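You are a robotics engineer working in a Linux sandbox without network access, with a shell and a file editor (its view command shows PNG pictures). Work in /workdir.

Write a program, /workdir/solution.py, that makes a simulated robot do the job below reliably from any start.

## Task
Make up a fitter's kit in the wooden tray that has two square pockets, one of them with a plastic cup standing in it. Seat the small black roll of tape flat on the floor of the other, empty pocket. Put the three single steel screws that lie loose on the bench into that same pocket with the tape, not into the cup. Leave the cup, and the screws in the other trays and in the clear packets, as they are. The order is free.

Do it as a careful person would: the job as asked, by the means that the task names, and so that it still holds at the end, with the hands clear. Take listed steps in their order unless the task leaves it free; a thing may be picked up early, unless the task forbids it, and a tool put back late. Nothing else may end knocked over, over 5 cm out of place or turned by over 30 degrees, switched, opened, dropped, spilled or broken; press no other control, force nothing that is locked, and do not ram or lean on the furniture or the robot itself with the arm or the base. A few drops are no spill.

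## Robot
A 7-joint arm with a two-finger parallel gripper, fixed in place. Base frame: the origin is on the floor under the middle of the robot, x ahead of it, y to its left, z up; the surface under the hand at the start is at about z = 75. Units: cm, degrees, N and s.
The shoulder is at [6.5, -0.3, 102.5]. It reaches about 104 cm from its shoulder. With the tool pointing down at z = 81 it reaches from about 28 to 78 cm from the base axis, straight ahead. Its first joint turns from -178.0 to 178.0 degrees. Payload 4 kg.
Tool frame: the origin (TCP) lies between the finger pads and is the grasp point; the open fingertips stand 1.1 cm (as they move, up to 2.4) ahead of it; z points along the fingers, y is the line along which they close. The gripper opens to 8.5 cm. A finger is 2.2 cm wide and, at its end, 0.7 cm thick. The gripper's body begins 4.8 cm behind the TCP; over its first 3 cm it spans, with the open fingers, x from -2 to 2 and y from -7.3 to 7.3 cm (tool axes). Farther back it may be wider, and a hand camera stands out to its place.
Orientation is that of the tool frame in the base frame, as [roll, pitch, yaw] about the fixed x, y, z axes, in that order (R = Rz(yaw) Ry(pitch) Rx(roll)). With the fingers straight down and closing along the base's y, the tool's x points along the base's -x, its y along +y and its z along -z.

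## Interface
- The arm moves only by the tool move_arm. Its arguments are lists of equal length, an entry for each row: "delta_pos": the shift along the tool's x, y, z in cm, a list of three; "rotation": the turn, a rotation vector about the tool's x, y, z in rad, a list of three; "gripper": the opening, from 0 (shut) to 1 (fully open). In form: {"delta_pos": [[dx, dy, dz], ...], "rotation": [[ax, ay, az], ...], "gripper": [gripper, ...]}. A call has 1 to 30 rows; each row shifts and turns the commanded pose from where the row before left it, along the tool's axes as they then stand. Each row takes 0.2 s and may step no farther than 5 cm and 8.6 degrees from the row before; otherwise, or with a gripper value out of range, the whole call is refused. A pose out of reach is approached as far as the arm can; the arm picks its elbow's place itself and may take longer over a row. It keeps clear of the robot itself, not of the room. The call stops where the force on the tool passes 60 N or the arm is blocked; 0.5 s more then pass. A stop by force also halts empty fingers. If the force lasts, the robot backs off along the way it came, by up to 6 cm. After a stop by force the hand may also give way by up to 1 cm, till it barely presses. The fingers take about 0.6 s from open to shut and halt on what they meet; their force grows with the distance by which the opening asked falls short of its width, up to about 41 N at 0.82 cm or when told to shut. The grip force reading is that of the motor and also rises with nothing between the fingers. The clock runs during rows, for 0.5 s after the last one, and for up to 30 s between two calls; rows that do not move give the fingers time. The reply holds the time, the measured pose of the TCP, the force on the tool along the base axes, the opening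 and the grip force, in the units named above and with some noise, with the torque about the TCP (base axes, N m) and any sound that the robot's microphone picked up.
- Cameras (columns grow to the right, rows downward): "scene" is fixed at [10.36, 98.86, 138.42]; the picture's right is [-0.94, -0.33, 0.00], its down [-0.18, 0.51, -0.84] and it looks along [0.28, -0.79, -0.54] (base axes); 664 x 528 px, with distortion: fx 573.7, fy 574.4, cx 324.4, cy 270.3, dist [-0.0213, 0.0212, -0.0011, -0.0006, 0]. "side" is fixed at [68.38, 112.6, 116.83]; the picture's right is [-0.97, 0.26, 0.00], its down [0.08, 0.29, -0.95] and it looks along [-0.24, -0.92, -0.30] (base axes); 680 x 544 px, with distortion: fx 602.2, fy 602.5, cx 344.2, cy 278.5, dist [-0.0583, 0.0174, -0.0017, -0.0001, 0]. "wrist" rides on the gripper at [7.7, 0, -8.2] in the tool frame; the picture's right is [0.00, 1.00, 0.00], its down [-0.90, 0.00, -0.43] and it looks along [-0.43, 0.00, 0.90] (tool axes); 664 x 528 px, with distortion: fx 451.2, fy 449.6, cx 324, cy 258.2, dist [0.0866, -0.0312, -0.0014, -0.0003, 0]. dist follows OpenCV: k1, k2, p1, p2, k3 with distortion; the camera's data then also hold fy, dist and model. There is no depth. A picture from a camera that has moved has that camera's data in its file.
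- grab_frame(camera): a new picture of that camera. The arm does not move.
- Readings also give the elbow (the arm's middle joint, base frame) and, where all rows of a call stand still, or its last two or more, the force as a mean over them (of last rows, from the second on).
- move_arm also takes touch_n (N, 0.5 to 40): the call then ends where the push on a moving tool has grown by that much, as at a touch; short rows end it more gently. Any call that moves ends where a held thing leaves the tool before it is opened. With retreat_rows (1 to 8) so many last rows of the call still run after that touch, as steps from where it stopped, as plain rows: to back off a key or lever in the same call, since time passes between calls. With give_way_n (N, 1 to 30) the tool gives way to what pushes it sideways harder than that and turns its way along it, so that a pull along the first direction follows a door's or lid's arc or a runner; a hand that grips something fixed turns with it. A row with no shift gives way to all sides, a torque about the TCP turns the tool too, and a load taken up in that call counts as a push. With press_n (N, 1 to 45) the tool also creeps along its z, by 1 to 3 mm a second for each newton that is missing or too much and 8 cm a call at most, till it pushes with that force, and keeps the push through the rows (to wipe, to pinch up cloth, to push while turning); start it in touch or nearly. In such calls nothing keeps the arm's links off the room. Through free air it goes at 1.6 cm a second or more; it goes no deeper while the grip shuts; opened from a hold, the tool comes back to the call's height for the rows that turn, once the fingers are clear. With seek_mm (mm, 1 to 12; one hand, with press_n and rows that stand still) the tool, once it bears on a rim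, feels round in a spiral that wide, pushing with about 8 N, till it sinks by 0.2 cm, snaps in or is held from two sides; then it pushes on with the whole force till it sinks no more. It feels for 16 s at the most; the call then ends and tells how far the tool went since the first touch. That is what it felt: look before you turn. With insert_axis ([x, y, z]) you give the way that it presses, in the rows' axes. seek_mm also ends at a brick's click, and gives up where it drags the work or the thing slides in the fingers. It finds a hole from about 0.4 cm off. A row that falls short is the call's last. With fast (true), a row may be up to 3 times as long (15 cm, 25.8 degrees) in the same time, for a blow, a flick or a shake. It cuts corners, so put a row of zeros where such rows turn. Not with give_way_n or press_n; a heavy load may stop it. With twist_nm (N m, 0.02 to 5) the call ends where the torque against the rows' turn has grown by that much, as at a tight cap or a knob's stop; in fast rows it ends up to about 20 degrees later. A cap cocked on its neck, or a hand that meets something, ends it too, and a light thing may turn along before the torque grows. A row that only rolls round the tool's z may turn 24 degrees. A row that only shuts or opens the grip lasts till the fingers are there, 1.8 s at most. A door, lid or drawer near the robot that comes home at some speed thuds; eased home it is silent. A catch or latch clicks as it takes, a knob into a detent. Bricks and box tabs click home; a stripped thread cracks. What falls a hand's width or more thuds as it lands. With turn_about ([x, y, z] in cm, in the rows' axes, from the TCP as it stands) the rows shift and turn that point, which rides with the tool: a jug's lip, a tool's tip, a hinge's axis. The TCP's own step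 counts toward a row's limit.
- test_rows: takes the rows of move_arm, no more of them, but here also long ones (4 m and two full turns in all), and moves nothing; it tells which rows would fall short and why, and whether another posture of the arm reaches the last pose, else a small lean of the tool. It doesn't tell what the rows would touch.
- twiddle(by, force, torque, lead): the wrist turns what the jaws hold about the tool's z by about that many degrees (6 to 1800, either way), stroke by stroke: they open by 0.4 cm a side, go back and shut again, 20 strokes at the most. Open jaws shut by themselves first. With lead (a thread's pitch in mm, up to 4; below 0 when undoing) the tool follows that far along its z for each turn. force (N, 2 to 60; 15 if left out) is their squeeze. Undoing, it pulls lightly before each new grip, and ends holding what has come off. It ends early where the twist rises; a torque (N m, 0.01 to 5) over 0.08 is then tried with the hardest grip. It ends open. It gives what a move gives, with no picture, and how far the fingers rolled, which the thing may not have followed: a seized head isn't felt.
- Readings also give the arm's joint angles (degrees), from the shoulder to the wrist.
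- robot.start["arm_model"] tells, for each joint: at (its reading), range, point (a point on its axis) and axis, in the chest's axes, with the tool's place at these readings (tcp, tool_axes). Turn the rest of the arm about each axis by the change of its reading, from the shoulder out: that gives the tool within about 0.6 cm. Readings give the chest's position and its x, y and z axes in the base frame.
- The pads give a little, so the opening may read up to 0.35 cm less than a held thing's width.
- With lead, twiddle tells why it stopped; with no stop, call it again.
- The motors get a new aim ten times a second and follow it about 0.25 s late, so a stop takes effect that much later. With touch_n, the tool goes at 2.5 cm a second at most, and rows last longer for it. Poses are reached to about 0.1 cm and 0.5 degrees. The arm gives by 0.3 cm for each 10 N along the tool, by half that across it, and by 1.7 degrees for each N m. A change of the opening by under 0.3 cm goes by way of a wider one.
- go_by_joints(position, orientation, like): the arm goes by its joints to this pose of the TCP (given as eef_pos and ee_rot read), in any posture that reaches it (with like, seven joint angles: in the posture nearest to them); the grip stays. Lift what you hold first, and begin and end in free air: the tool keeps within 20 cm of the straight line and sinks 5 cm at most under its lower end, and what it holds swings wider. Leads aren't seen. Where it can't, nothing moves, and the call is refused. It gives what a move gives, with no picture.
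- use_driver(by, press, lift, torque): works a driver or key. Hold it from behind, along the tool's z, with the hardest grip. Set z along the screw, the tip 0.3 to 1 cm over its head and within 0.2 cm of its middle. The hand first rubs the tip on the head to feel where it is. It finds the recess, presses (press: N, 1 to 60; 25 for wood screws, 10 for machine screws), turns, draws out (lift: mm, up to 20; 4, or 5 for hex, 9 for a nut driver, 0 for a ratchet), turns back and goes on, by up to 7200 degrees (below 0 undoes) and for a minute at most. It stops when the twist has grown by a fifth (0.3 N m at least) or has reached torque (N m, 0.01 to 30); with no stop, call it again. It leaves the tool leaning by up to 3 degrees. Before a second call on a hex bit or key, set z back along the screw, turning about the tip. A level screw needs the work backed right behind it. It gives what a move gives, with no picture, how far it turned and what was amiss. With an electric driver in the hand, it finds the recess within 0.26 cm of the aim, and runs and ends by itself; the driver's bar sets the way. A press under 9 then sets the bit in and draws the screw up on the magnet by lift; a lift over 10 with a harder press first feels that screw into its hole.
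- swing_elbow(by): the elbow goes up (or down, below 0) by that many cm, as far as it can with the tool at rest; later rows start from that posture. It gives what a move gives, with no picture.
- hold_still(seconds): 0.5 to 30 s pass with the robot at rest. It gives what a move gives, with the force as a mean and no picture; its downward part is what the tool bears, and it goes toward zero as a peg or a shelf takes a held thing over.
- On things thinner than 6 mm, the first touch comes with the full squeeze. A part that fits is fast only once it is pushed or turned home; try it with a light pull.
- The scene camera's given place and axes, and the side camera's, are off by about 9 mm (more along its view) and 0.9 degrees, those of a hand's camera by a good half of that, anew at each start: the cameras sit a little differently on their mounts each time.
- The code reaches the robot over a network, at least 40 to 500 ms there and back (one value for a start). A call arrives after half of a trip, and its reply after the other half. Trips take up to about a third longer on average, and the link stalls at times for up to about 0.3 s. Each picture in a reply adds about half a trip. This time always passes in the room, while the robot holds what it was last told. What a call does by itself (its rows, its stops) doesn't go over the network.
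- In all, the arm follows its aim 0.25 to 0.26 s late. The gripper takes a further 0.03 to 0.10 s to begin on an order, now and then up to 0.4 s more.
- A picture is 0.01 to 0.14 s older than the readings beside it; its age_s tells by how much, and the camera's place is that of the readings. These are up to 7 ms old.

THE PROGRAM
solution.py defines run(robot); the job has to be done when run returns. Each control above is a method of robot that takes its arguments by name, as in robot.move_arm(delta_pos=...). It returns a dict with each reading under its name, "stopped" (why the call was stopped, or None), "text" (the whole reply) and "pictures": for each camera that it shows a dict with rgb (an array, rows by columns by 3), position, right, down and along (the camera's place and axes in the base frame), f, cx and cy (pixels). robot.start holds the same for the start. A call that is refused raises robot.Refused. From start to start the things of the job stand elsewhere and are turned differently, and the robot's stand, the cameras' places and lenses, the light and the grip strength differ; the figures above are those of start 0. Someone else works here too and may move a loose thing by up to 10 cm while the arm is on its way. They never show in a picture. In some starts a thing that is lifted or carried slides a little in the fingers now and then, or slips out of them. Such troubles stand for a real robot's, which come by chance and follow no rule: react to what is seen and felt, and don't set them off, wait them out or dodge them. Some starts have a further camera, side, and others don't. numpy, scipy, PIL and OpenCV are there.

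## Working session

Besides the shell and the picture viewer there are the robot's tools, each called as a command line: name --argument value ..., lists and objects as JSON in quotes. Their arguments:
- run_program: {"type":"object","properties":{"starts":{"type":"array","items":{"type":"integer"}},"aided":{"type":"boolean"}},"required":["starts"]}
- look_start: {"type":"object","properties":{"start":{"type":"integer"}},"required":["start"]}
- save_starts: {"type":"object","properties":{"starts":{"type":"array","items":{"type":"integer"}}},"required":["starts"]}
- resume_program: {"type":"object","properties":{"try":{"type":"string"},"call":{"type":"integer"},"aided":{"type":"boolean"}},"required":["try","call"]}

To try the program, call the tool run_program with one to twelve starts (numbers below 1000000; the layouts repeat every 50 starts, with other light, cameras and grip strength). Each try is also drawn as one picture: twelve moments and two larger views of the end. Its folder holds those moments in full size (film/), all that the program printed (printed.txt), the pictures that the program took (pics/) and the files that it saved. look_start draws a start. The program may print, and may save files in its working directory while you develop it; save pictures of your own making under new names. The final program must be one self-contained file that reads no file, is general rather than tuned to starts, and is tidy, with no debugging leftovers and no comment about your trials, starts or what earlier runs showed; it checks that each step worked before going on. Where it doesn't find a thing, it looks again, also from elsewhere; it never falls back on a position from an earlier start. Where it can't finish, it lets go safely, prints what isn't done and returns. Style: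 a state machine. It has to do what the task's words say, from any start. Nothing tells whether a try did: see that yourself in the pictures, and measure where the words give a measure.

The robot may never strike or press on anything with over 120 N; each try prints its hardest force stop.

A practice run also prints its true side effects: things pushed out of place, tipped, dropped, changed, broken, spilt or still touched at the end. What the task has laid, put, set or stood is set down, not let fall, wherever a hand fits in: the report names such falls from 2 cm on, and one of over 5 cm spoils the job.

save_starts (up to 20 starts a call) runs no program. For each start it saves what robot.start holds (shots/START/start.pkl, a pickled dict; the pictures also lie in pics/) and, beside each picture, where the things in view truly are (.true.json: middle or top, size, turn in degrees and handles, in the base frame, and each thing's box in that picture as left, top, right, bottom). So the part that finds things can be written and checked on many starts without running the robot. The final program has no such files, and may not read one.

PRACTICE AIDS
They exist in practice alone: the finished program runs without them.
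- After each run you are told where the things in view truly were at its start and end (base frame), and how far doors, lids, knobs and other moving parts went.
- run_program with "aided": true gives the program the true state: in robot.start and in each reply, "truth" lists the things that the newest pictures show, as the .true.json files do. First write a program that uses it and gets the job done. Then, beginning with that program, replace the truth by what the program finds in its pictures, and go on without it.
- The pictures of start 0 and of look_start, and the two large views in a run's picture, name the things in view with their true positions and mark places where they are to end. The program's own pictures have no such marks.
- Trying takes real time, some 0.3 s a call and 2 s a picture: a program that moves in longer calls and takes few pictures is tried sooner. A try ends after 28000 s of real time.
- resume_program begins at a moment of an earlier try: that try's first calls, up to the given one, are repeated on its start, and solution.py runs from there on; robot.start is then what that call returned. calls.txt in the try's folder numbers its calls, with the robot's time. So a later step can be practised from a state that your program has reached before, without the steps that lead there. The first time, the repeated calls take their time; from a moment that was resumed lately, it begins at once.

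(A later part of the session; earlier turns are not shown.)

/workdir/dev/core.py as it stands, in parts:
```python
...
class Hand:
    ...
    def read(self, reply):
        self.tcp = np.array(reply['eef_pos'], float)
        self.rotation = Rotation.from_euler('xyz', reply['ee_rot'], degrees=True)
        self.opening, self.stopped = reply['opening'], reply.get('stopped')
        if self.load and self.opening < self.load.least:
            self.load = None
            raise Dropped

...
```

run_program --starts '[350,354,357,361,366,369]'

```text
start 350: the program ran to its end; ended at 1222 s after 641 calls; force stops 0; side effects: spilled 3 ml or g; wrapper was pushed out of place; something was spilt; picture: runs/025_start350/film.png
truly, at the start (base frame, cm): black insulating tape middle [24.2, 48.2, 75.9], turned 8.0 degrees; screw middle [37.6, 54.6, 75.2], turned -146.0 degrees; screw middle [33.1, 55.1, 75.2], turned -72.0 degrees; screw middle [25.8, 33.5, 75.2], turned -175.0 degrees; spare phone middle [31.4, 23.2, 75.5], turned -82.0 degrees; blanking plate middle [45.4, 27.4, 76.8], turned 180.0 degrees; blanking plate middle [51.8, 28.5, 78.2], turned -97.0 degrees; blanking plate middle [50.3, 27.7, 76.6], turned 37.0 degrees; earbud case lid middle [39.9, 13.2, 77.4], turned to -0.0 degrees (shut 0.0, open 100.0); blanking plate middle [50.6, 25.0, 76.5], turned -180.0 degrees; green bottle cap middle [49.1, 21.2, 76.2], turned -90.0 degrees; earbud case middle [39.9, 13.4, 76.0], turned -42.0 degrees; blanking plate middle [54.2, 28.9, 76.4], turned -96.0 degrees; fennel sachet middle [50.5, 21.1, 75.4], its own corners [[46.4, 24.6, 75.4], [46.4, 17.6, 75.4], [54.5, 17.6, 75.4], [54.5, 24.6, 75.4]], 100% lying open; blanking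 plate middle [57.6, 26.1, 77.4], turned 152.0 degrees; socket insert middle [57.1, 27.2, 76.0], turned 7.0 degrees
truly, at the end (base frame, cm): black insulating tape middle [79.7, 12.8, 76.6], turned -56.0 degrees; divided wooden tray near part top [81.3, 13.0, 75.7], turned 10.0 degrees; screw middle [83.8, 13.5, 75.9], turned 100.0 degrees; screw middle [84.2, 13.7, 75.9], turned -78.0 degrees; screw middle [82.9, 13.3, 75.9], turned 116.0 degrees; divided wooden tray middle [85.6, 13.8, 77.9], turned 10.0 degrees; plastic cup middle [90.2, 14.6, 79.5], turned -91.0 degrees; screw tray middle [79.6, 27.4, 77.9], turned -28.0 degrees; clear wrapper middle [77.8, 26.8, 76.8], its own corners [[76.2, 27.2, 75.7], [77.8, 26.3, 77.3], [80.5, 29.1, 75.9], [79.0, 24.3, 76.3]], 64% lying open; oil bottle cap middle [62.4, 15.5, 76.6], turned 111.0 degrees; blanking plate middle [98.3, 17.4, 76.5], turned 32.0 degrees; small oil bottle middle [60.3, 14.7, 76.5], turned 111.0 degrees; pink string middle [62.3, 19.6, 75.4]; blanking plate middle [100.5, 10.8, 76.1], turned 149.0 degrees; blanking plate middle [100.4, 15.3, 75.5], turned 8.0 degrees; piano switch rocker middle [72.5, 34.2, 76.6], turned to -0.0 degrees (shut 0.0, open 10.0)
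truly, parts that move: earbud case lid turns from 0 (shut) to 100 (open) degrees: -0 at the start, -0 to -0 on the way, -0 at the end; piano switch rocker turns from 0 (shut) to 10 (open) degrees: 0 at the start, 0 to 0 on the way, -0 at the end; piano switch rocker turns from 0 (shut) to 10 (open) degrees: 0 at the start, 0 to 0 on the way, 0 at the end; piano switch rocker turns from 0 (shut) to 10 (open) degrees: 0 at the start, 0 to 0 on the way, 0 at the end; piano switch rocker turns from 0 (shut) to 10 (open) degrees: 0 at the start, 0 to 0 on the way, 0 at the end; piano switch rocker turns from 0 (shut) to 10 (open) degrees: -0 at the start, -0 to -0 on the way, -0 at the end; piano switch rocker turns from 0 (shut) to 10 (open) degrees: 0 at the start, 0 to 0 on the way, 0 at the end; piano switch rocker turns from 0 (shut) to 10 (open) degrees: -0 at the start, -0 to -0 on the way, -0 at the end
V | i T c a s k | i p c FAULT@(63.12,30.12) DROP SEARCH | i p c FAULT@(66.12,22.71) DROP SEARCH | i p i p i SEARCH | i p i d i i p c a s k | i d i d i p i p i p i p i p i p i | i d p i SEARCH | i p c a s k | i d i d i p i p i p i p i p i p i | i d p i SEARCH | i p i SEARCH | i p i p i d i p i d i p i SEARCH | i d i d i p i p i p i p i p i p i | i p c a s k | .

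start 354: the program ran to its end; ended at 787 s after 353 calls; force stops 0; side effects: screw was dropped, not set down; screw was let fall 6 cm into its place; picture: runs/025_start354/film.png
truly, at the start (base frame, cm): black insulating tape middle [30.2, 47.3, 75.9], turned -148.0 degrees; divided wooden tray near part top [81.5, 12.7, 75.7], turned 11.0 degrees; screw middle [44.6, 47.0, 75.2], turned -26.0 degrees; screw middle [37.0, 31.0, 75.2], turned -102.0 degrees; screw middle [28.4, 33.2, 75.2], turned -98.0 degrees; spare phone middle [31.4, 23.2, 75.5], turned -82.0 degrees
truly, at the end (base frame, cm): black insulating tape middle [80.1, 12.1, 76.6], turned 159.0 degrees; divided wooden tray near part top [81.4, 12.5, 75.7], turned 12.0 degrees; screw middle [84.0, 13.1, 75.9], turned -91.0 degrees; screw middle [84.4, 13.0, 75.9], turned -79.0 degrees; screw middle [64.8, 24.8, 75.4], turned -9.0 degrees; blanking plate middle [57.6, 26.1, 77.4], turned 152.0 degrees; clear wrapper middle [68.1, 24.6, 75.4], its own corners [[66.0, 22.3, 75.4], [71.3, 22.8, 75.6], [70.5, 27.5, 75.7], [65.2, 26.3, 75.4]], 86% lying open; socket insert middle [57.1, 27.2, 76.0], turned 7.0 degrees; pink string middle [62.2, 19.1, 75.4]; oil bottle cap middle [62.4, 15.5, 76.6], turned 111.0 degrees; piano switch middle [72.5, 37.8, 79.3], turned 127.0 degrees; blanking plate middle [51.8, 28.5, 78.2], turned -97.0 degrees; piano switch middle [71.5, 34.3, 76.4], turned -94.0 degrees; piano switch rocker middle [72.5, 34.2, 76.6], turned to -0.0 degrees (shut 0.0, open 10.0); blanking plate middle [54.2, 28.9, 76.4], turned -97.0 degrees; small oil bottle middle [60.3, 14.6, 76.5], turned 111.0 degrees
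truly, parts that move: piano switch rocker turns from 0 (shut) to 10 (open) degrees: 0 at the start, 0 to 0 on the way, -0 at the end; piano switch rocker turns from 0 (shut) to 10 (open) degrees: 0 at the start, 0 to 0 on the way, 0 at the end; piano switch rocker turns from 0 (shut) to 10 (open) degrees: 0 at the start, 0 to 0 on the way, 0 at the end; earbud case lid turns from 0 (shut) to 100 (open) degrees: -0 at the start, -0 to -0 on the way, -0 at the end; piano switch rocker turns from 0 (shut) to 10 (open) degrees: 0 at the start, 0 to 0 on the way, 0 at the end; piano switch rocker turns from 0 (shut) to 10 (open) degrees: -0 at the start, -0 to -0 on the way, -0 at the end; piano switch rocker turns from 0 (shut) to 10 (open) degrees: -0 at the start, -0 to -0 on the way, -0 at the end; piano switch rocker turns from 0 (shut) to 10 (open) degrees: 0 at the start, 0 to 0 on the way, 0 at the end
Not done: only 2 of 3 screws are in the pocket.
V | i T c a s k | i p c FAULT@(61.03,33.48) DROP SEARCH | i p c FAULT@(65.08,25.83) DROP SEARCH | i p c FAULT@(69.01,13.42) DROP SEARCH | i p c a s k | i p c a s k | SEARCH | SEARCH | i p i SEARCH | i p i SEARCH | i p i SEARCH .

start 357: the program ran to its end; ended at 325 s after 136 calls; force stops 0; side effects: screw was dropped, not set down; screw was let fall 7 cm into its place; picture: runs/025_start357/film.png
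truly, at the start (base frame, cm): black insulating tape middle [30.7, 40.0, 75.9], turned -6.0 degrees; screw middle [44.5, 33.4, 75.2], turned 21.0 degrees; screw middle [38.5, 50.5, 75.2], turned 115.0 degrees; screw middle [39.6, 55.9, 75.2], turned 83.0 degrees; earbud case lid middle [39.9, 13.2, 77.4], turned to -0.0 degrees (shut 0.0, open 100.0); earbud case middle [39.9, 13.3, 76.0], turned -42.0 degrees; black phone middle [49.9, 10.1, 75.9], turned -71.0 degrees; green bottle cap middle [49.1, 21.2, 76.2], turned -90.0 degrees; blanking plate middle [45.4, 27.4, 76.8], turned 180.0 degrees; fennel sachet middle [50.5, 21.1, 75.4], its own corners [[46.4, 24.6, 75.4], [46.4, 17.6, 75.4], [54.5, 17.6, 75.4], [54.5, 24.6, 75.4]], 100% lying open; blanking plate middle [50.6, 25.0, 76.5], turned -180.0 degrees; blanking plate middle [51.8, 28.5, 78.2], turned -97.0 degrees; spare phone middle [31.4, 23.2, 75.5], turned -82.0 degrees; blanking plate middle [50.3, 27.7, 76.6], turned 37.0 degrees; small oil bottle middle [60.3, 14.6, 76.5], turned 111.0 degrees; blanking plate middle [57.6, 26.1, 77.4], turned 152.0 degrees
truly, at the end (base frame, cm): black insulating tape middle [79.9, 12.3, 76.6], turned -57.0 degrees; divided wooden tray near part top [81.5, 12.7, 75.7], turned 11.0 degrees; screw middle [83.3, 13.3, 75.9], turned -82.0 degrees; screw middle [85.2, 14.3, 75.9], turned 104.0 degrees; screw middle [84.3, 13.1, 75.9], turned 102.0 degrees; divided wooden tray middle [85.7, 13.5, 77.9], turned 11.0 degrees; plastic cup middle [90.4, 14.4, 79.5], turned -90.0 degrees; screw tray middle [79.8, 27.7, 77.9], turned -29.0 degrees; oil bottle cap middle [62.4, 15.5, 76.6], turned 111.0 degrees; clear wrapper middle [66.0, 24.4, 75.6], its own corners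 [[62.2, 24.5, 75.6], [66.6, 20.7, 76.4], [69.8, 24.1, 75.3], [65.3, 28.0, 76.2]], 100% lying open; blanking plate middle [98.3, 17.4, 76.5], turned 32.0 degrees; small oil bottle middle [60.3, 14.6, 76.5], turned 111.0 degrees; pink string middle [62.2, 19.1, 75.4]; blanking plate middle [100.5, 10.8, 76.1], turned 149.0 degrees; blanking plate middle [100.4, 15.3, 75.5], turned 8.0 degrees; piano switch rocker middle [72.5, 34.2, 76.6], turned to -0.0 degrees (shut 0.0, open 10.0)
truly, parts that move: earbud case lid turns from 0 (shut) to 100 (open) degrees: -0 at the start, -0 to -0 on the way, -0 at the end; piano switch rocker turns from 0 (shut) to 10 (open) degrees: 0 at the start, 0 to 0 on the way, 0 at the end; piano switch rocker turns from 0 (shut) to 10 (open) degrees: 0 at the start, 0 to 0 on the way, 0 at the end; piano switch rocker turns from 0 (shut) to 10 (open) degrees: -0 at the start, -0 to -0 on the way, -0 at the end; piano switch rocker turns from 0 (shut) to 10 (open) degrees: -0 at the start, -0 to -0 on the way, -0 at the end
V | i T c a s k | i p c FAULT@(69.43,11.24) DROP SEARCH | i p c a s k | i p c a s DROP k | i p c a s k | .

start 361: the program ran to its end; ended at 424 s after 209 calls; force stops 0; side effects: none; picture: runs/025_start361/film.png
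truly, at the start (base frame, cm): black insulating tape middle [29.2, 27.3, 75.9], turned 103.0 degrees; screw middle [45.0, 54.4, 75.2], turned -47.0 degrees; screw middle [45.9, 67.3, 75.2], turned -145.0 degrees; screw middle [26.1, 33.2, 75.2], turned 63.0 degrees; blanking plate middle [51.8, 23.5, 78.2], turned -97.0 degrees; blanking plate middle [45.4, 22.4, 76.8], turned 180.0 degrees; blanking plate middle [50.3, 22.7, 76.6], turned 37.0 degrees; blanking plate middle [54.2, 23.9, 76.4], turned -97.0 degrees; blanking plate middle [50.6, 20.0, 76.5], turned -180.0 degrees; blanking plate middle [57.6, 21.1, 77.4], turned 152.0 degrees; green bottle cap middle [49.1, 16.2, 76.2], turned -90.0 degrees; socket insert middle [57.1, 22.2, 76.0], turned 7.0 degrees; fennel sachet middle [50.5, 16.1, 75.4], its own corners [[46.4, 19.6, 75.4], [46.4, 12.6, 75.4], [54.5, 12.6, 75.4], [54.5, 19.6, 75.4]], 100% lying open; spare phone middle [31.4, 18.2, 75.5], turned -82.0 degrees; piano switch rocker middle [62.9, 42.3, 77.1], turned to 0.0 degrees (shut 0.0, open 10.0); earbud case lid middle [39.9, 8.2, 77.4], turned to -0.0 degrees (shut 0.0, open 100.0)
truly, at the end (base frame, cm): black insulating tape middle [80.0, 7.5, 76.6], turned 64.0 degrees; divided wooden tray near part top [81.5, 7.7, 75.7], turned 11.0 degrees; screw middle [83.3, 8.3, 75.9], turned -82.0 degrees; screw middle [84.0, 8.2, 75.9], turned 104.0 degrees; screw middle [84.5, 8.1, 75.9], turned 95.0 degrees; divided wooden tray middle [85.7, 8.6, 77.9], turned 11.0 degrees; plastic cup middle [90.4, 9.5, 79.5], turned -90.0 degrees; screw tray middle [79.8, 22.7, 77.9], turned -29.0 degrees; oil bottle cap middle [62.4, 10.5, 76.6], turned 111.0 degrees; blanking plate middle [98.3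, 12.4, 76.5], turned 32.0 degrees; small oil bottle middle [60.3, 9.6, 76.5], turned 111.0 degrees; pink string middle [62.2, 14.1, 75.4]; clear wrapper middle [64.6, 19.4, 75.6], its own corners [[61.2, 18.8, 76.7], [66.4, 16.3, 75.4], [68.2, 20.4, 75.6], [63.2, 22.8, 75.2]], 96% lying open; blanking plate middle [100.5, 5.8, 76.1], turned 149.0 degrees; blanking plate middle [100.4, 10.3, 75.5], turned 8.0 degrees; blanking plate middle [102.4, 8.2, 76.5], turned -32.0 degrees
truly, parts that move: piano switch rocker turns from 0 (shut) to 10 (open) degrees: 0 at the start, 0 to 0 on the way, -0 at the end; earbud case lid turns from 0 (shut) to 100 (open) degrees: -0 at the start, -0 to -0 on the way, -0 at the end; piano switch rocker turns from 0 (shut) to 10 (open) degrees: 0 at the start, 0 to 0 on the way, 0 at the end; piano switch rocker turns from 0 (shut) to 10 (open) degrees: 0 at the start, 0 to 0 on the way, 0 at the end; piano switch rocker turns from 0 (shut) to 10 (open) degrees: -0 at the start, -0 to -0 on the way, -0 at the end; piano switch rocker turns from 0 (shut) to 10 (open) degrees: 0 at the start, 0 to 0 on the way, 0 at the end; piano switch rocker turns from 0 (shut) to 10 (open) degrees: -0 at the start, -0 to -0 on the way, -0 at the end; piano switch rocker turns from 0 (shut) to 10 (open) degrees: -0 at the start, -0 to -0 on the way, -0 at the end
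V | i T c a s k | i p c FAULT@(60.68,33.27) DROP SEARCH | i p c a s k | i p c FAULT@(67.91,16.46) DROP SEARCH | i d i d i p c a s k | i p i SEARCH | i p c a s k | .

start 366: the program ran to its end; ended at 1086 s after 471 calls; force stops 0; side effects: screw was dropped, not set down; screw was let fall 9 cm into its place; picture: runs/025_start366/film.png
truly, at the start (base frame, cm): black insulating tape middle [25.2, 27.3, 75.9], turned -27.0 degrees; screw middle [45.1, 37.0, 75.2], turned -162.0 degrees; screw middle [39.4, 38.7, 75.2], turned 21.0 degrees; screw middle [36.8, 45.7, 75.2], turned -153.0 degrees; jute sacking middle [52.4, -14.4, 76.0], its own corners [[32.2, 8.5, 75.3], [41.9, -44.6, 75.2], [74.9, -38.6, 75.4], [64.6, 12.3, 75.4]], 70% lying open; black phone middle [49.9, 5.1, 75.9], turned -71.0 degrees; earbud case lid middle [39.9, 8.2, 77.4], turned to -0.0 degrees (shut 0.0, open 100.0); earbud case middle [39.9, 8.3, 76.0], turned -42.0 degrees; small oil bottle middle [60.3, 9.6, 76.5], turned 111.0 degrees; green bottle cap middle [49.1, 16.2, 76.2], turned -90.0 degrees; oil bottle cap middle [62.4, 10.5, 76.6], turned 111.0 degrees; fennel sachet middle [50.5, 16.1, 75.4], its own corners [[46.4, 19.6, 75.4], [46.4, 12.6, 75.4], [54.5, 12.6, 75.4], [54.5, 19.6, 75.4]], 100% lying open; blanking plate middle [50.6, 20.0, 76.5], turned -180.0 degrees; pink string middle [62.2, 14.1, 75.4]; spare phone middle [31.4, 18.2, 75.5], turned -82.0 degrees; blanking plate middle [45.4, 22.4, 76.8], turned 180.0 degrees
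truly, at the end (base frame, cm): black insulating tape middle [80.1, 7.4, 76.6], turned -61.0 degrees; screw middle [75.9, 7.8, 75.4], turned -84.0 degrees; screw middle [83.9, 8.1, 75.9], turned -78.0 degrees; screw middle [84.3, 8.1, 75.9], turned 100.0 degrees; jute sacking middle [52.4, -14.4, 76.0], its own corners [[32.2, 8.5, 75.3], [41.9, -44.6, 75.2], [74.9, -38.6, 75.4], [64.6, 12.3, 75.4]], 70% lying open
truly, parts that move: earbud case lid turns from 0 (shut) to 100 (open) degrees: -0 at the start, -0 to -0 on the way, -0 at the end; piano switch rocker turns from 0 (shut) to 10 (open) degrees: 0 at the start, 0 to 0 on the way, 0 at the end; piano switch rocker turns from 0 (shut) to 10 (open) degrees: 0 at the start, 0 to 0 on the way, 0 at the end; piano switch rocker turns from 0 (shut) to 10 (open) degrees: 0 at the start, 0 to 0 on the way, 0 at the end; piano switch rocker turns from 0 (shut) to 10 (open) degrees: -0 at the start, -0 to -0 on the way, -0 at the end; piano switch rocker turns from 0 (shut) to 10 (open) degrees: 0 at the start, 0 to 0 on the way, 0 at the end; piano switch rocker turns from 0 (shut) to 10 (open) degrees: 0 at the start, 0 to 0 on the way, 0 at the end; piano switch rocker turns from 0 (shut) to 10 (open) degrees: -0 at the start, -0 to -0 on the way, -0 at the end
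Not done: only 2 of 3 screws are in the pocket.
V | i T c a s k | i p c FAULT@(69.06,10.38) DROP SEARCH | i p c a s k | i p c FAULT@(68.55,12.27) DROP SEARCH | i p c FAULT@(66.53,19.91) DROP SEARCH | i p c a s DROP k SEARCH | SEARCH | i p i SEARCH | i p c a s k | i p i SEARCH | SEARCH | i d p i SEARCH | i | SEARCH | SEARCH .

start 369: the program ran to its end; ended at 1328 s after 669 calls; force stops 0; side effects: cover was pushed out of place; cover was pushed out of place; cover was pushed out of place; cover was pushed out of place; cover was pushed out of place; cover was pushed out of place; picture: runs/025_start369/film.png
truly, at the start (base frame, cm): black insulating tape middle [31.9, 54.9, 75.9], turned 180.0 degrees; screw middle [36.4, 31.4, 75.2], turned -49.0 degrees; screw middle [45.8, 56.6, 75.2], turned 164.0 degrees; screw middle [43.8, 44.8, 75.2], turned 52.0 degrees; earbud case lid middle [39.9, 13.2, 77.4], turned to -0.0 degrees (shut 0.0, open 100.0); black phone middle [49.9, 10.1, 75.9], turned -71.0 degrees; earbud case middle [39.9, 13.3, 76.0], turned -42.0 degrees; green bottle cap middle [49.1, 21.2, 76.2], turned -90.0 degrees; small oil bottle middle [60.3, 14.6, 76.5], turned 111.0 degrees; fennel sachet middle [50.5, 21.1, 75.4], its own corners [[46.4, 24.6, 75.4], [46.4, 17.6, 75.4], [54.5, 17.6, 75.4], [54.5, 24.6, 75.4]], 100% lying open; oil bottle cap middle [62.4, 15.5, 76.6], turned 111.0 degrees; jute sacking middle [52.4, -9.4, 76.0], its own corners [[32.2, 13.5, 75.3], [41.9, -39.6, 75.2], [74.9, -33.6, 75.4], [64.6, 17.3, 75.4]], 70% lying open; blanking plate middle [50.6, 25.0, 76.5], turned -180.0 degrees; blanking plate middle [51.8, 28.5, 78.2], turned -97.0 degrees; blanking plate middle [45.4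, 27.4, 76.8], turned 180.0 degrees; blanking plate middle [57.6, 26.1, 77.4], turned 152.0 degrees
truly, at the end (base frame, cm): black insulating tape middle [80.0, 12.7, 76.6], turned 125.0 degrees; divided wooden tray near part top [81.5, 12.9, 75.7], turned 11.0 degrees; screw middle [83.4, 13.3, 76.1], turned -74.0 degrees; screw middle [84.0, 13.4, 75.9], turned 105.0 degrees; screw middle [84.5, 13.3, 75.9], turned 95.0 degrees; divided wooden tray middle [85.7, 13.7, 77.9], turned 11.0 degrees; clear wrapper middle [84.3, 14.1, 76.4], its own corners [[82.3, 16.7, 77.2], [85.5, 14.9, 75.7], [85.2, 10.7, 76.4], [83.4, 14.1, 76.2]], 54% lying open; plastic cup middle [90.4, 14.5, 79.5], turned -91.0 degrees; screw tray middle [79.8, 27.7, 77.9], turned -29.0 degrees; oil bottle cap middle [62.4, 15.5, 76.6], turned 111.0 degrees; pink string middle [62.3, 19.2, 75.4]; small oil bottle middle [60.3, 14.6, 76.5], turned 111.0 degrees; blanking plate middle [98.3, 17.4, 76.5], turned 32.0 degrees; blanking plate middle [100.5, 10.8, 76.1], turned 149.0 degrees; blanking plate middle [100.4, 15.3, 75.5], turned 8.0 degrees; piano switch rocker middle [72.5, 34.2, 76.6], turned to -0.0 degrees (shut 0.0, open 10.0)
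truly, parts that move: earbud case lid turns from 0 (shut) to 100 (open) degrees: -0 at the start, -0 to -0 on the way, -0 at the end; piano switch rocker turns from 0 (shut) to 10 (open) degrees: 0 at the start, 0 to 0 on the way, 0 at the end; piano switch rocker turns from 0 (shut) to 10 (open) degrees: 0 at the start, 0 to 0 on the way, 0 at the end; piano switch rocker turns from 0 (shut) to 10 (open) degrees: -0 at the start, -0 to -0 on the way, -0 at the end; piano switch rocker turns from 0 (shut) to 10 (open) degrees: 0 at the start, 0 to 0 on the way, 0 at the end; piano switch rocker turns from 0 (shut) to 10 (open) degrees: 0 at the start, 0 to 0 on the way, 0 at the end; piano switch rocker turns from 0 (shut) to 10 (open) degrees: 0 at the start, 0 to 0 on the way, 0 at the end; piano switch rocker turns from 0 (shut) to 10 (open) degrees: -0 at the start, -0 to -0 on the way, -0 at the end
V | i T c a s k | i p c a s k | i p c FAULT@(65.27,24.56) DROP SEARCH | i p i d i p c FAULT@(65.31,25.34) DROP SEARCH | i p i SEARCH | i p i d i p i p i d i p DROP SEARCH | i p i p i p i d i p i p i d i p i | SEARCH | i p c a s k | i p i SEARCH | i p i SEARCH | i p i p i SEARCH | i p i SEARCH | i p i d i i p i d i p c a s k | .
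```

```bash
cd /workdir && cat dev/tr.sh; grep -n -B12 -A3 "^AFTER_DROP" runs/025_start357/trace.txt | tail -40; echo ======; grep -n -B22 -A3 "^AFTER_DROP" runs/025_start366/trace.txt | tail -30
```

```text
#!/bin/bash
sed -E 's/ j \[[^]]*\]//; s/stopped in row/STOP/; s/: the force on the tool.*//; s/\{.touch_n.: 2.5\}/touch/; s/ misses/ m/; s/ drags/ d/; s/ balks/ b/; s/ searches/ s/; s/ mount.*//' /workdir/runs/$1/trace.txt | cut -c1-150 | grep -v "^   view"
52-   view 10
53-  target (44.48,33.44) 20 s0.57 
54-PINCH_SCREW misses 0 drags 0 balks 0 searches 0 in 0
55-   t122 tip [44.59 33.49 81.69] err 0.12 F [0.1, -1.2, 0.1] open 2.89/0N j [42 40  1 90 -1 51 70]  
56-   t125 tip [44.39 33.42 76.  ] err 0.09 F [-0.4, -0.5, 0.8] open 2.89/0N j [41 45  0 93  0 43 70] {'touch_n': 2.5} 
57-   t128 tip [44.52 33.57 74.99] err 0.61 F [0.3, -0.4, 0.3] open 2.89/0N j [41 46  0 93  0 42 70] {'touch_n': 2.5} stopped in row 8: the force on the tool changed by
58-   t130 tip [44.45 33.55 74.97] err 0.08 F [1.3, 1.2, 1.7] open 1.82/5N j [41 46  0 93  0 42 69]  
59-   t132 tip [44.41 33.42 81.59] err 0.07 F [-0.1, -0.4, 0.2] open 1.82/4N j [40 40  0 90  0 51 70]  
60-CARRY misses 0 drags 0 balks 0 searches 0 in 0
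61-   t133 tip [44.42 33.39 82.79] err 0.03 F [-0.3, -0.9, 0.3] open 1.82/5N j [40 38 -1 89  0 52 69]  
62-   t136 tip [54.88 42.45 82.72] err 0.14 F [0.2, -0.2, 0.4] open 1.82/4N j [ 50  45  17  80 -19  41  14]  
63-   t142 tip [69.44 11.24 82.85] err 0.94 F [-0.3, 0.1, -0.7] open 1.56/0N j [ 22  45  22  81 -24  42  20]  
64:AFTER_DROP misses 0 drags 0 balks 0 searches 0 in 0
65-SEARCH misses 0 drags 0 balks 0 searches 0 in 0
66-   t145 tip [69.31 11.19 97.28] err 0.16 F [0.1, 0.3, -0.9] open 1.56/0N j [ 23  37  26  68 -20  63  15]  
67-   t149 tip [ 37.28  58.73 107.22] err 0.06 F [-0.1, -1.0, -0.2] open 8.51/0N j [67 27  9 72 -7 51  5]  
--
118-   t256 tip [38.56 50.59 81.66] err 0.10 F [0.6, 0.0, 0.4] open 1.79/7N j [ 71  52  29  68 -25  66 -15]  
119-CARRY misses 0 drags 0 balks 0 searches 0 in 1
120-   t257 tip [38.55 50.52 82.74] err 0.09 F [-0.3, 0.2, -0.4] open 1.79/7N j [ 71  51  29  68 -24  67 -16]  
121-   t259 tip [40.95 54.35 82.77] err 0.05 F [0.4, -0.6, 0.1] open 1.79/7N j [ 68  46  20  79 -22  44  16]  
122-   t264 tip [69.64 10.34 82.93] err 0.20 F [-0.1, 0.0, 0.2] open 1.79/7N j [ 24  46  28  80 -30  45  24]  
123-AIM misses 0 drags 0 balks 0 searches 0 in 1
124-   t267 tip [70.76 10.4  85.33] err 0.18 F [0.0, 0.5, 0.5] open 1.79/7N j [ 14  37  10 101 -46  11  46]  
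125-   view 19
126-  tray (81.42,12.65) 11.4 s0.76 c0.01 level 75.19 offset -0.50 mount 
127-SET_DOWN misses 0 drags 0 balks 0 searches 0 in 1
128-   t272 tip [82.47 12.89 82.53] err 2.76 F [-0.2, 0.5, 3.0] open 1.73/0N j [ 18  66  31  38 -32  67  13]  stopped in row 8: the held thing left the tool; th
129-   t274 tip [83.28 13.05 79.38] err 0.64 F [-0.6, -0.5, 0.3] open 1.55/0N j [ 16  70  30  33 -32  68  12]  
130:AFTER_DROP misses 0 drags 0 balks 0 searches 0 in 1
131-   t276 tip [83.26 13.07 82.64] err 0.15 F [0.2, 0.6, 0.1] open 1.55/0N j [ 16  68  30  30 -31  72  11]  
132-CHECK_POCKET misses 0 drags 0 balks 0 searches 0 in 1
133-   t278 tip [83.23 13.11 85.45] err 0.07 F [-0.3, 1.0, -0.6] open 1.55/0N j [ 15  68  30  26 -30  76  10]  
======
152-SEARCH misses 0 drags 0 balks 0 searches 0 in 1
153-   t322 tip [66.5  19.97 97.19] err 0.08 F [0.9, -0.3, -0.6] open 1.61/0N j [ 27  37  19  66 -15  65  14]  
154-   t327 tip [ 37.22  58.7  107.33] err 0.09 F [0.6, -0.3, -0.4] open 8.54/0N j [65 27  6 71 -4 52  3]  
--
164-  target (67.33,20.31) 102 s0.29 *
165-INSPECT misses 0 drags 0 balks 0 searches 1 in 1
166-   t367 tip [65.47 19.71 87.12] err 0.09 F [0.1, 0.0, 1.1] open 8.54/0N j [ 31  39  21  88 -24  37  19]  
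167-   view 28
168-  target (67.33,20.31) 102 s0.29 *
169-PINCH_SCREW misses 0 drags 0 balks 0 searches 1 in 1
170-   t372 tip [67.44 20.25 81.77] err 0.12 F [0.5, -0.1, 0.0] open 2.89/0N j [ 24  57  16  54 -14  71   1]  
171-   t376 tip [67.22 20.39 75.97] err 0.16 F [-0.2, -0.4, 0.3] open 2.82/0N j [ 25  60  15  57 -14  64   1] {'touch_n': 2.5} 
172-   t378 tip [67.29 20.29 75.26] err 0.83 F [-1.1, -0.8, 1.2] open 2.86/0N j [ 24  61  15  57 -15  64   2] {'touch_n': 2.5} stopped in row 6: the force on the tool changed by
173-   t380 tip [67.3  20.27 75.25] err 0.06 F [0.2, -0.3, 1.8] open 1.80/6N j [ 24  61  15  57 -15  64   2]  
174-   t382 tip [67.33 20.34 81.56] err 0.11 F [-1.0, 0.2, -0.2] open 1.80/6N j [ 24  57  15  54 -13  71   1]  
175-CARRY misses 0 drags 0 balks 0 searches 1 in 1
176-   t383 tip [67.29 20.33 82.85] err 0.05 F [-1.3, -0.3, 0.4] open 1.80/6N j [ 24  56  15  53 -13  72   1]  
177-   t384 tip [66.73 20.2  82.84] err 0.05 F [-0.1, 0.2, 0.7] open 1.80/6N j [ 29  45  20  79 -21  45  15]  
178-   t386 tip [69.86  5.13 82.9 ] err 0.10 F [0.7, 0.4, -0.2] open 1.80/6N j [ 14  46  19  78 -22  46  24]  
179-AIM misses 0 drags 0 balks 0 searches 1 in 1
180-   t388 tip [70.79  5.35 85.57] err 0.05 F [-0.8, 0.1, -0.2] open 1.80/6N j [  4  36   3 102 -45  10  52]  
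181-   view 29
182-  tray (81.49,7.55) 11.7 s0.77 c0.00 level 75.23 offset -0.50 mount 
183-SET_DOWN misses 0 drags 0 balks 0 searches 1 in 1
184-   t392 tip [76.29  6.52 84.29] err 8.89 F [-0.4, 1.2, -1.2] open 1.90/0N j [ 16  47  23  77 -35  37  33]  stopped in row 5: the held thing left the tool; th
185-   t394 tip [83.5   7.89 80.01] err 0.13 F [0.7, 0.2, -0.1] open 1.59/0N j [ 12  69  28  33 -30  68  15]  
186:AFTER_DROP misses 0 drags 0 balks 0 searches 1 in 1
187-   t395 tip [83.58  7.83 82.87] err 0.10 F [-0.2, 0.3, 0.5] open 1.59/0N j [ 11  68  28  30 -29  72  14]  
188-CHECK_POCKET misses 0 drags 0 balks 0 searches 0 in 1
189-   t396 tip [83.57  7.76 85.53] err 0.07 F [-0.1, 0.2, -0.3] open 1.59/0N j [ 11  67  28  27 -29  76  13]  
```

```bash
cd /workdir && cut -c1-150 runs/025_start354/trace.txt | grep -v "^   view" | awk '/^CARRY/{n++} n>=4' | grep -v "^   t.*F.*open 8.4" | head -90
```

```text
CARRY misses 0 drags 0 balks 0 searches 1 in 0
   t242 tip [44.6  46.86 82.84] err 0.02 F [0.2, 0.9, -0.3] open 1.81/8N j [ 56  50  11  65 -10  66  19]  
   t243 tip [47.06 49.9  82.82] err 0.07 F [0.8, -0.3, 0.2] open 1.81/7N j [ 57  44  13  80 -14  40  11]  
   t249 tip [69.02 13.45 83.07] err 3.39 F [-0.2, -0.5, 0.1] open 1.63/0N j [ 22  44  18  81 -21  42  18]  
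AFTER_DROP misses 0 drags 0 balks 0 searches 1 in 0
SEARCH misses 0 drags 0 balks 0 searches 0 in 0
   t251 tip [68.87 13.31 97.06] err 0.28 F [-0.3, -0.7, -0.2] open 1.63/0N j [ 22  36  20  69 -16  61  13]  
   t255 tip [ 37.22  58.77 107.23] err 0.04 F [-1.0, 0.7, -0.4] open 8.53/0N j [66 28  7 71 -5 51  4]  
   t259 tip [ 25.71  37.49 111.14] err 0.24 F [-0.3, 0.1, 0.4] open 8.53/0N j [ 66  -3   4 101   0  57   0]  
   t263 tip [ 45.3   28.39 111.35] err 0.19 F [-1.3, 0.1, 0.3] open 8.53/0N j [50  5 16 93 -2 58  2]  
   t267 tip [ 71.72  11.5  109.34] err 0.12 F [0.2, -0.1, 0.6] open 8.53/0N j [ 27  25  27  78 -19  45  14]  
  sightings (36.97,30.98) 0.53 (68.98,13.53) 0.43* cpu 20.5
CHOOSE misses 0 drags 0 balks 0 searches 1 in 0
  target (36.97,30.98) 79 s0.53 
INSPECT misses 0 drags 0 balks 0 searches 1 in 0
   t293 tip [35.47 29.5  87.26] err 0.23 F [-0.1, 0.0, 0.5] open 8.53/0N j [ 53  17  10 127 -13  17  13]  
  target (37.04,30.98) 78 s0.48 
PINCH_SCREW misses 0 drags 0 balks 0 searches 1 in 0
   t297 tip [37.08 30.91 81.8 ] err 0.11 F [-0.7, 0.4, 0.5] open 2.80/0N j [ 66  35  32 106 -24  46 -34]  
   t300 tip [36.98 31.07 75.97] err 0.12 F [0.4, 0.0, 0.3] open 2.80/0N j [ 63  41  27 108 -29  38 -31] {'touch_n': 2.5} 
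   t302 tip [36.95 31.06 74.97] err 0.55 F [-0.2, -1.1, 0.5] open 2.80/0N j [ 63  42  26 108 -30  37 -30] {'touch_n': 2.5} stopped in row 7: the force
   t304 tip [36.95 31.08 74.97] err 0.05 F [-0.6, 0.0, 0.8] open 1.79/8N j [ 63  42  26 108 -30  37 -30]  
   t306 tip [37.01 30.84 81.59] err 0.17 F [-0.2, 0.5, -0.3] open 1.79/8N j [ 66  34  31 106 -24  46 -34]  
CARRY misses 0 drags 0 balks 0 searches 1 in 0
   t306 tip [37.04 30.92 82.85] err 0.09 F [-0.5, 0.2, 0.7] open 1.79/8N j [ 66  33  31 105 -23  48 -35]  
   t309 tip [51.83 45.64 82.7 ] err 0.18 F [-0.4, -0.6, 0.5] open 1.79/8N j [ 52  45  14  80 -15  41  11]  
   t312 tip [69.67 10.03 82.57] err 0.30 F [0.5, 0.7, 0.6] open 1.79/8N j [ 18  45  18  81 -22  41  19]  
AIM misses 0 drags 0 balks 0 searches 1 in 0
   t313 tip [70.73 10.39 85.8 ] err 0.27 F [-0.1, 0.8, -0.8] open 1.79/7N j [ 10  37   4 101 -28   9  30]  
  tray (81.46,12.53) 11.8 s0.75 c0.00 level 75.24 offset -0.50 mount 
SET_DOWN misses 0 drags 0 balks 0 searches 1 in 0
   t318 tip [83.6  13.1  80.17] err 0.20 F [0.0, 0.3, -0.2] open 1.79/8N j [ 15  68  23  36 -24  64  11]  
   t320 tip [84.53 13.05 76.16] err 0.25 F [-0.9, 0.4, -0.2] open 1.79/7N j [ 14  72  22  33 -24  62  10] {'touch_n': 2.5} 
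   t321 tip [84.39 13.   76.29] err 0.14 F [-0.4, -0.5, -0.6] open 2.36/0N j [ 15  72  22  34 -24  61  11]  
   t323 tip [84.36 13.14 82.96] err 0.11 F [-0.7, 0.0, -1.0] open 2.34/0N j [ 14  68  22  29 -23  69   9]  
CHECK_POCKET misses 0 drags 0 balks 0 searches 1 in 0
   t324 tip [84.37 13.16 85.39] err 0.16 F [-0.5, -0.1, -0.6] open 2.34/0N j [ 13  67  22  26 -23  73   8]  
   t326 tip [79.98 12.01 88.17] err 0.25 F [0.2, 0.1, -0.3] open 8.53/0N j [ 20  49  23  71 -33  36  26]  
  sightings (68.98,13.53) 0.43* cpu 0.3
  tray (81.44,12.39) 12.1 s0.77 c0.74 level 75.24 offset -0.50 mount 
CHOOSE misses 0 drags 0 balks 0 searches 0 in 1
  target (68.98,13.53) 104 s0.43 *
INSPECT misses 0 drags 0 balks 0 searches 0 in 1
   t330 tip [67.02 13.07 87.08] err 0.04 F [-0.6, -0.3, 0.4] open 8.53/0N j [ 27  40  25  89 -28  37  22]  
  target (69.07,13.71) 104 s0.19 *
PINCH_SCREW misses 0 drags 0 balks 0 searches 0 in 1
   t333 tip [69.08 13.82 81.73] err 0.12 F [-0.6, -0.2, 0.0] open 2.96/0N j [ 20  57  20  54 -18  71  11]  
   t336 tip [69.11 13.86 75.92] err 0.19 F [0.5, 0.4, 0.1] open 2.96/0N j [ 20  61  19  57 -18  65  12] {'touch_n': 2.5} 
   t338 tip [69.06 13.85 75.19] err 0.75 F [-0.7, -0.1, 0.6] open 2.96/0N j [ 20  61  19  57 -18  64  12] {'touch_n': 2.5} stopped in row 7: the force
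   t340 tip [69.06 13.74 75.17] err 0.11 F [-0.2, -0.5, 1.6] open 1.81/8N j [ 20  61  19  57 -18  64  12]  
   t342 tip [68.96 13.8  81.74] err 0.15 F [0.7, 0.2, -0.1] open 1.81/8N j [ 20  57  19  54 -17  71  11]  
CARRY misses 0 drags 0 balks 0 searches 0 in 1
   t344 tip [68.93 13.81 82.94] err 0.10 F [-0.2, -0.1, -0.2] open 1.81/8N j [ 20  56  19  54 -17  73  11]  
   t345 tip [69.03 13.73 82.8 ] err 0.12 F [-0.1, 0.0, -0.6] open 1.81/8N j [ 26  46  26  79 -27  45  20]  
   t347 tip [69.73  9.84 82.8 ] err 0.06 F [0.2, -0.3, -0.1] open 1.81/8N j [ 22  46  25  80 -28  44  23]  
AIM misses 0 drags 0 balks 0 searches 0 in 1
   t349 tip [70.68 10.17 85.52] err 0.09 F [0.4, -0.6, -0.3] open 1.81/8N j [ 13  37   8 101 -45  10  46]  
  tray (81.36,12.39) 12.2 s0.74 c0.00 level 75.24 offset -0.50 mount 
SET_DOWN misses 0 drags 0 balks 0 searches 0 in 1
   t354 tip [83.44 12.78 80.07] err 0.08 F [-0.9, 0.2, -0.4] open 1.81/7N j [ 16  69  30  34 -31  66  14]  
   t356 tip [84.02 13.12 76.15] err 0.17 F [-0.4, -0.1, 0.3] open 1.81/8N j [ 16  72  29  33 -31  64  12] {'touch_n': 2.5} 
   t358 tip [84.  13.1 76.3] err 0.06 F [-0.9, -0.3, 0.1] open 2.32/0N j [ 16  72  29  33 -32  64  13]  
   t359 tip [84.11 12.92 82.87] err 0.12 F [-0.2, -0.1, -0.1] open 2.39/0N j [ 15  69  29  27 -30  72  10]  
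CHECK_POCKET misses 0 drags 0 balks 0 searches 0 in 1
   t360 tip [83.6  12.78 85.41] err 0.14 F [-0.2, -0.3, -0.2] open 2.29/0N j [ 15  67  29  27 -29  74  10]  
  sightings  cpu 0.4
  tray (81.42,12.43) 11.9 s0.78 c0.72 level 75.24 offset -0.50 mount 
CHOOSE misses 0 drags 0 balks 0 searches 0 in 2
  target (69.07,13.71) 104 s0.19 *
SEARCH misses 0 drags 0 balks 0 searches 0 in 2
  sightings  cpu 19.9
CHOOSE misses 0 drags 0 balks 0 searches 1 in 2
  target (69.07,13.71) 104 s0.19 *
SEARCH misses 0 drags 0 balks 0 searches 1 in 2
  sightings (65.69,25.11) 0.26* cpu 38.4
CHOOSE misses 0 drags 0 balks 0 searches 2 in 2
  target (65.69,25.11) -3 s0.26 *
INSPECT misses 0 drags 0 balks 0 searches 2 in 2
  target (65.69,25.11) -3 s0.26 *
PINCH_SCREW misses 0 drags 0 balks 0 searches 2 in 2
   t512 tip [65.67 24.93 81.82] err 0.18 F [0.4, -0.5, 1.0] open 2.97/0N j [25 56  7 53 -6 71 67]  
   t516 tip [65.65 25.37 76.15] err 0.27 F [0.0, -0.1, -0.2] open 2.97/0N j [25 60  6 56 -6 64 67] {'touch_n': 2.5} 
   t518 tip [65.65 25.21 75.28] err 0.83 F [0.5, -0.5, -0.5] open 2.97/0N j [25 61  6 56 -6 63 67] {'touch_n': 2.5} stopped in row 6: the force on the
   t520 tip [65.61 25.28 75.42] err 0.24 F [0.5, 0.3, 4.4] open 1.52/1N j [25 60  6 57 -6 63 67]  
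   t522 tip [65.58 25.28 75.5 ] err 0.03 F [-0.4, -0.2, -0.7] open 2.93/0N j [25 61  6 56 -6 63 67]  
   t524 tip [65.87 25.03 81.36] err 0.43 F [-0.2, -0.9, -0.8] open 2.93/0N j [25 57  6 53 -5 71 66]  
INSPECT misses 1 drags 0 balks 0 searches 2 in 2
   t525 tip [65.81 25.05 85.49] err 0.08 F [0.2, 0.6, -0.4] open 2.93/0N j [25 55  5 50 -4 76 66]  
   t528 tip [63.86 24.35 87.24] err 0.19 F [-0.3, 0.7, -0.3] open 8.51/0N j [ 34  39  19  87 -21  37  17]  
  target (65.69,25.11) -3 s0.26 *
```

```bash
cd /workdir && cat > tmp/slips.py <<'E'
import glob,re,os
n=0
for r in sorted(glob.glob('runs/0*')):
    p=r+'/trace.txt'
    if not os.path.exists(p): continue
    L=open(p).read().split('\n'); st=''
    for i,l in enumerate(L):
        if re.match('[A-Z_]+ misses',l): st=l.split()[0]
        if st=='CARRY' and l.startswith('CARRY'): n+=1
        if 'left the tool' in l:
            print(os.path.basename(r),st,re.sub(r' j \[.*','',l.strip()),'| next:',re.sub(r' j \[.*','',L[i+1].strip())[:75])
print(n,'carries')
E
python3 tmp/slips.py
```

```text
011_start0  carry t 43.6 tip [65.94 16.46 82.93] err [-14.79   3.88   0.22] rot 5.9 F [0.8, -3.3, -0.2] open 4.18 0.1 | next: shot over black insulating tape [('black', [64.9, 17.7, 76.5], -78.0, 0), (
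011_start11  t 171.7 tip [42.48 61.58 76.42] err [-0.45 -0.47 -1.98] rot 0.1 F [0.6, 0.4, 1.6] open 0.2 0.1 | next: shot dragged [('black', [80.2, 7.4, 76.6], 145.0, 0), ('screw', [84.1, 8.3,
012_start16  out t 54.5 tip [43.71 50.54 82.68] err [ 0.07  0.06 -0.05] rot 0.4 F [0.0, 0.6, -0.3] open 4.2 0.2 | next: shot over black insulating tape [('black', [43.2, 50.0, 75.9], 53.0, 0), ('
012_start16  lift t 66.9 tip [43.54 50.6  78.54] err [-0.06 -0.01  0.11] rot 0.1 F [-0.3, -0.1, -0.4] open 4.16 0.0 | next: shot held black insulating tape [('black', [43.3, 50.4, 75.9], 59.0, 0), ('
012_start16  carry t 98.4 tip [68.33  7.27 82.87] err [-12.4   -0.28   0.16] rot 1.3 F [-0.4, -1.9, -0.2] open 4.11 0.0 | next: shot over black insulating tape [('black', [67.4, 9.2, 76.1], 13.0, 0), ('s
016_start16 CARRY t59 tip [42.19 51.91 82.76] err 0.34 F [-0.3, 0.8, 0.2] open 3.80/0N | next: AFTER_DROP misses 0 drags 0 balks 0 searches 0 in 0
017_start57 CARRY t70 tip [26.62 48.56 81.92] err 0.80 F [-0.9, -0.1, -0.3] open 3.80/0N | next: AFTER_DROP misses 1 drags 0 balks 0 searches 0 in 0
017_start59 AFTER_DROP t61 tip [36.9  50.85 79.65] err 3.12 F [0.1, -0.4, 1.2] open 3.84/0N | next: AFTER_HINDRANCE misses 0 drags 0 balks 0 searches 0 in 0
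017_start65 INSPECT t63 tip [31.61 55.7  82.63] err 2.82 F [0.5, -0.2, -0.5] open 3.78/0N | next: target (31.60,55.67) 0 s1.00
018_start104 CARRY t58 tip [32.47 51.93 82.61] err 6.39 F [-0.3, -0.1, 0.9] open 3.80/0N | next: AFTER_DROP misses 0 drags 0 balks 0 searches 0 in 0
018_start69 CARRY t343 tip [69.19 12.11 82.93] err 2.05 F [0.0, -1.7, 0.3] open 1.60/0N | next: AFTER_DROP misses 1 drags 1 balks 0 searches 0 in 2
019_start110 CARRY t80 tip [58.06 45.33 82.68] err 42.93 F [1.5, -2.2, 0.3] open 3.81/0N | next: AFTER_DROP misses 0 drags 0 balks 0 searches 0 in 0
019_start69 INSPECT t57 tip [32.94 56.8  82.7 ] err 2.84 F [-0.6, 0.1, 0.7] open 3.82/0N | next: t58 tip [32.88 56.72 85.55] err 0.09 F [0.1, 0.3, 1.1] open 3.84/0N
019_start69 AIM t76 tip [70.6  10.4  84.79] err 0.52 F [0.2, -0.2, 0.3] open 3.61/0N | next: tray (81.50,12.59) 11.3 s0.77 c0.89 level 75.24 offset -0.50 mount
020_start200 SET_DOWN t164 tip [84.23 13.15 76.42] err 0.34 F [-0.6, -0.3, 1.5] open 1.56/0N | next: AFTER_DROP misses 0 drags 0 balks 0 searches 0 in 1
020_start204 CARRY t64 tip [52.15 45.34 82.77] err 38.97 F [2.3, -2.3, 0.2] open 3.79/0N | next: AFTER_DROP misses 0 drags 0 balks 0 searches 0 in 0
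021_start214 AFTER_DROP t58 tip [50.47 40.34 81.61] err 1.24 F [0.7, 0.6, -0.1] open 3.81/0N | next: t59 tip [50.43 40.39 82.84] err 0.06 F [0.0, 0.3, 0.5] open 3.81/0N
022_start250 CARRY t66 tip [54.85 42.21 82.52] err 35.01 F [2.7, -1.8, 0.2] open 3.80/0N | next: AFTER_DROP misses 0 drags 0 balks 0 searches 0 in 0
024_start316 AFTER_DROP t85 tip [40.27 48.75 81.59] err 1.24 F [0.2, 0.6, 1.7] open 3.83/0N | next: t86 tip [40.22 48.77 82.86] err 0.06 F [-0.5, 0.1, -0.6] open 3.83/0N
024_start316 CARRY t310 tip [67.79 15.6  82.89] err 10.09 F [1.2, -2.3, -0.4] open 1.51/0N | next: AFTER_DROP misses 0 drags 0 balks 0 searches 0 in 2
024_start319 CARRY t79 tip [50.91 46.2  82.63] err 40.22 F [3.1, -3.5, -0.3] open 3.78/0N | next: AFTER_DROP misses 0 drags 0 balks 0 searches 0 in 0
025_start357 SET_DOWN t272 tip [82.47 12.89 82.53] err 2.76 F [-0.2, 0.5, 3.0] open 1.73/0N | next: t274 tip [83.28 13.05 79.38] err 0.64 F [-0.6, -0.5, 0.3] open 1.55/0N
025_start366 SET_DOWN t392 tip [76.29  6.52 84.29] err 8.89 F [-0.4, 1.2, -1.2] open 1.90/0N | next: t394 tip [83.5   7.89 80.01] err 0.13 F [0.7, 0.2, -0.1] open 1.59/0N
025_start369 PINCH_SCREW t500 tip [54.34 31.89 77.05] err 4.71 F [-0.1, -0.1, 1.8] open 1.55/0N | next: AFTER_DROP misses 3 drags 5 balks 0 searches 2 in 1
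362 carries
```

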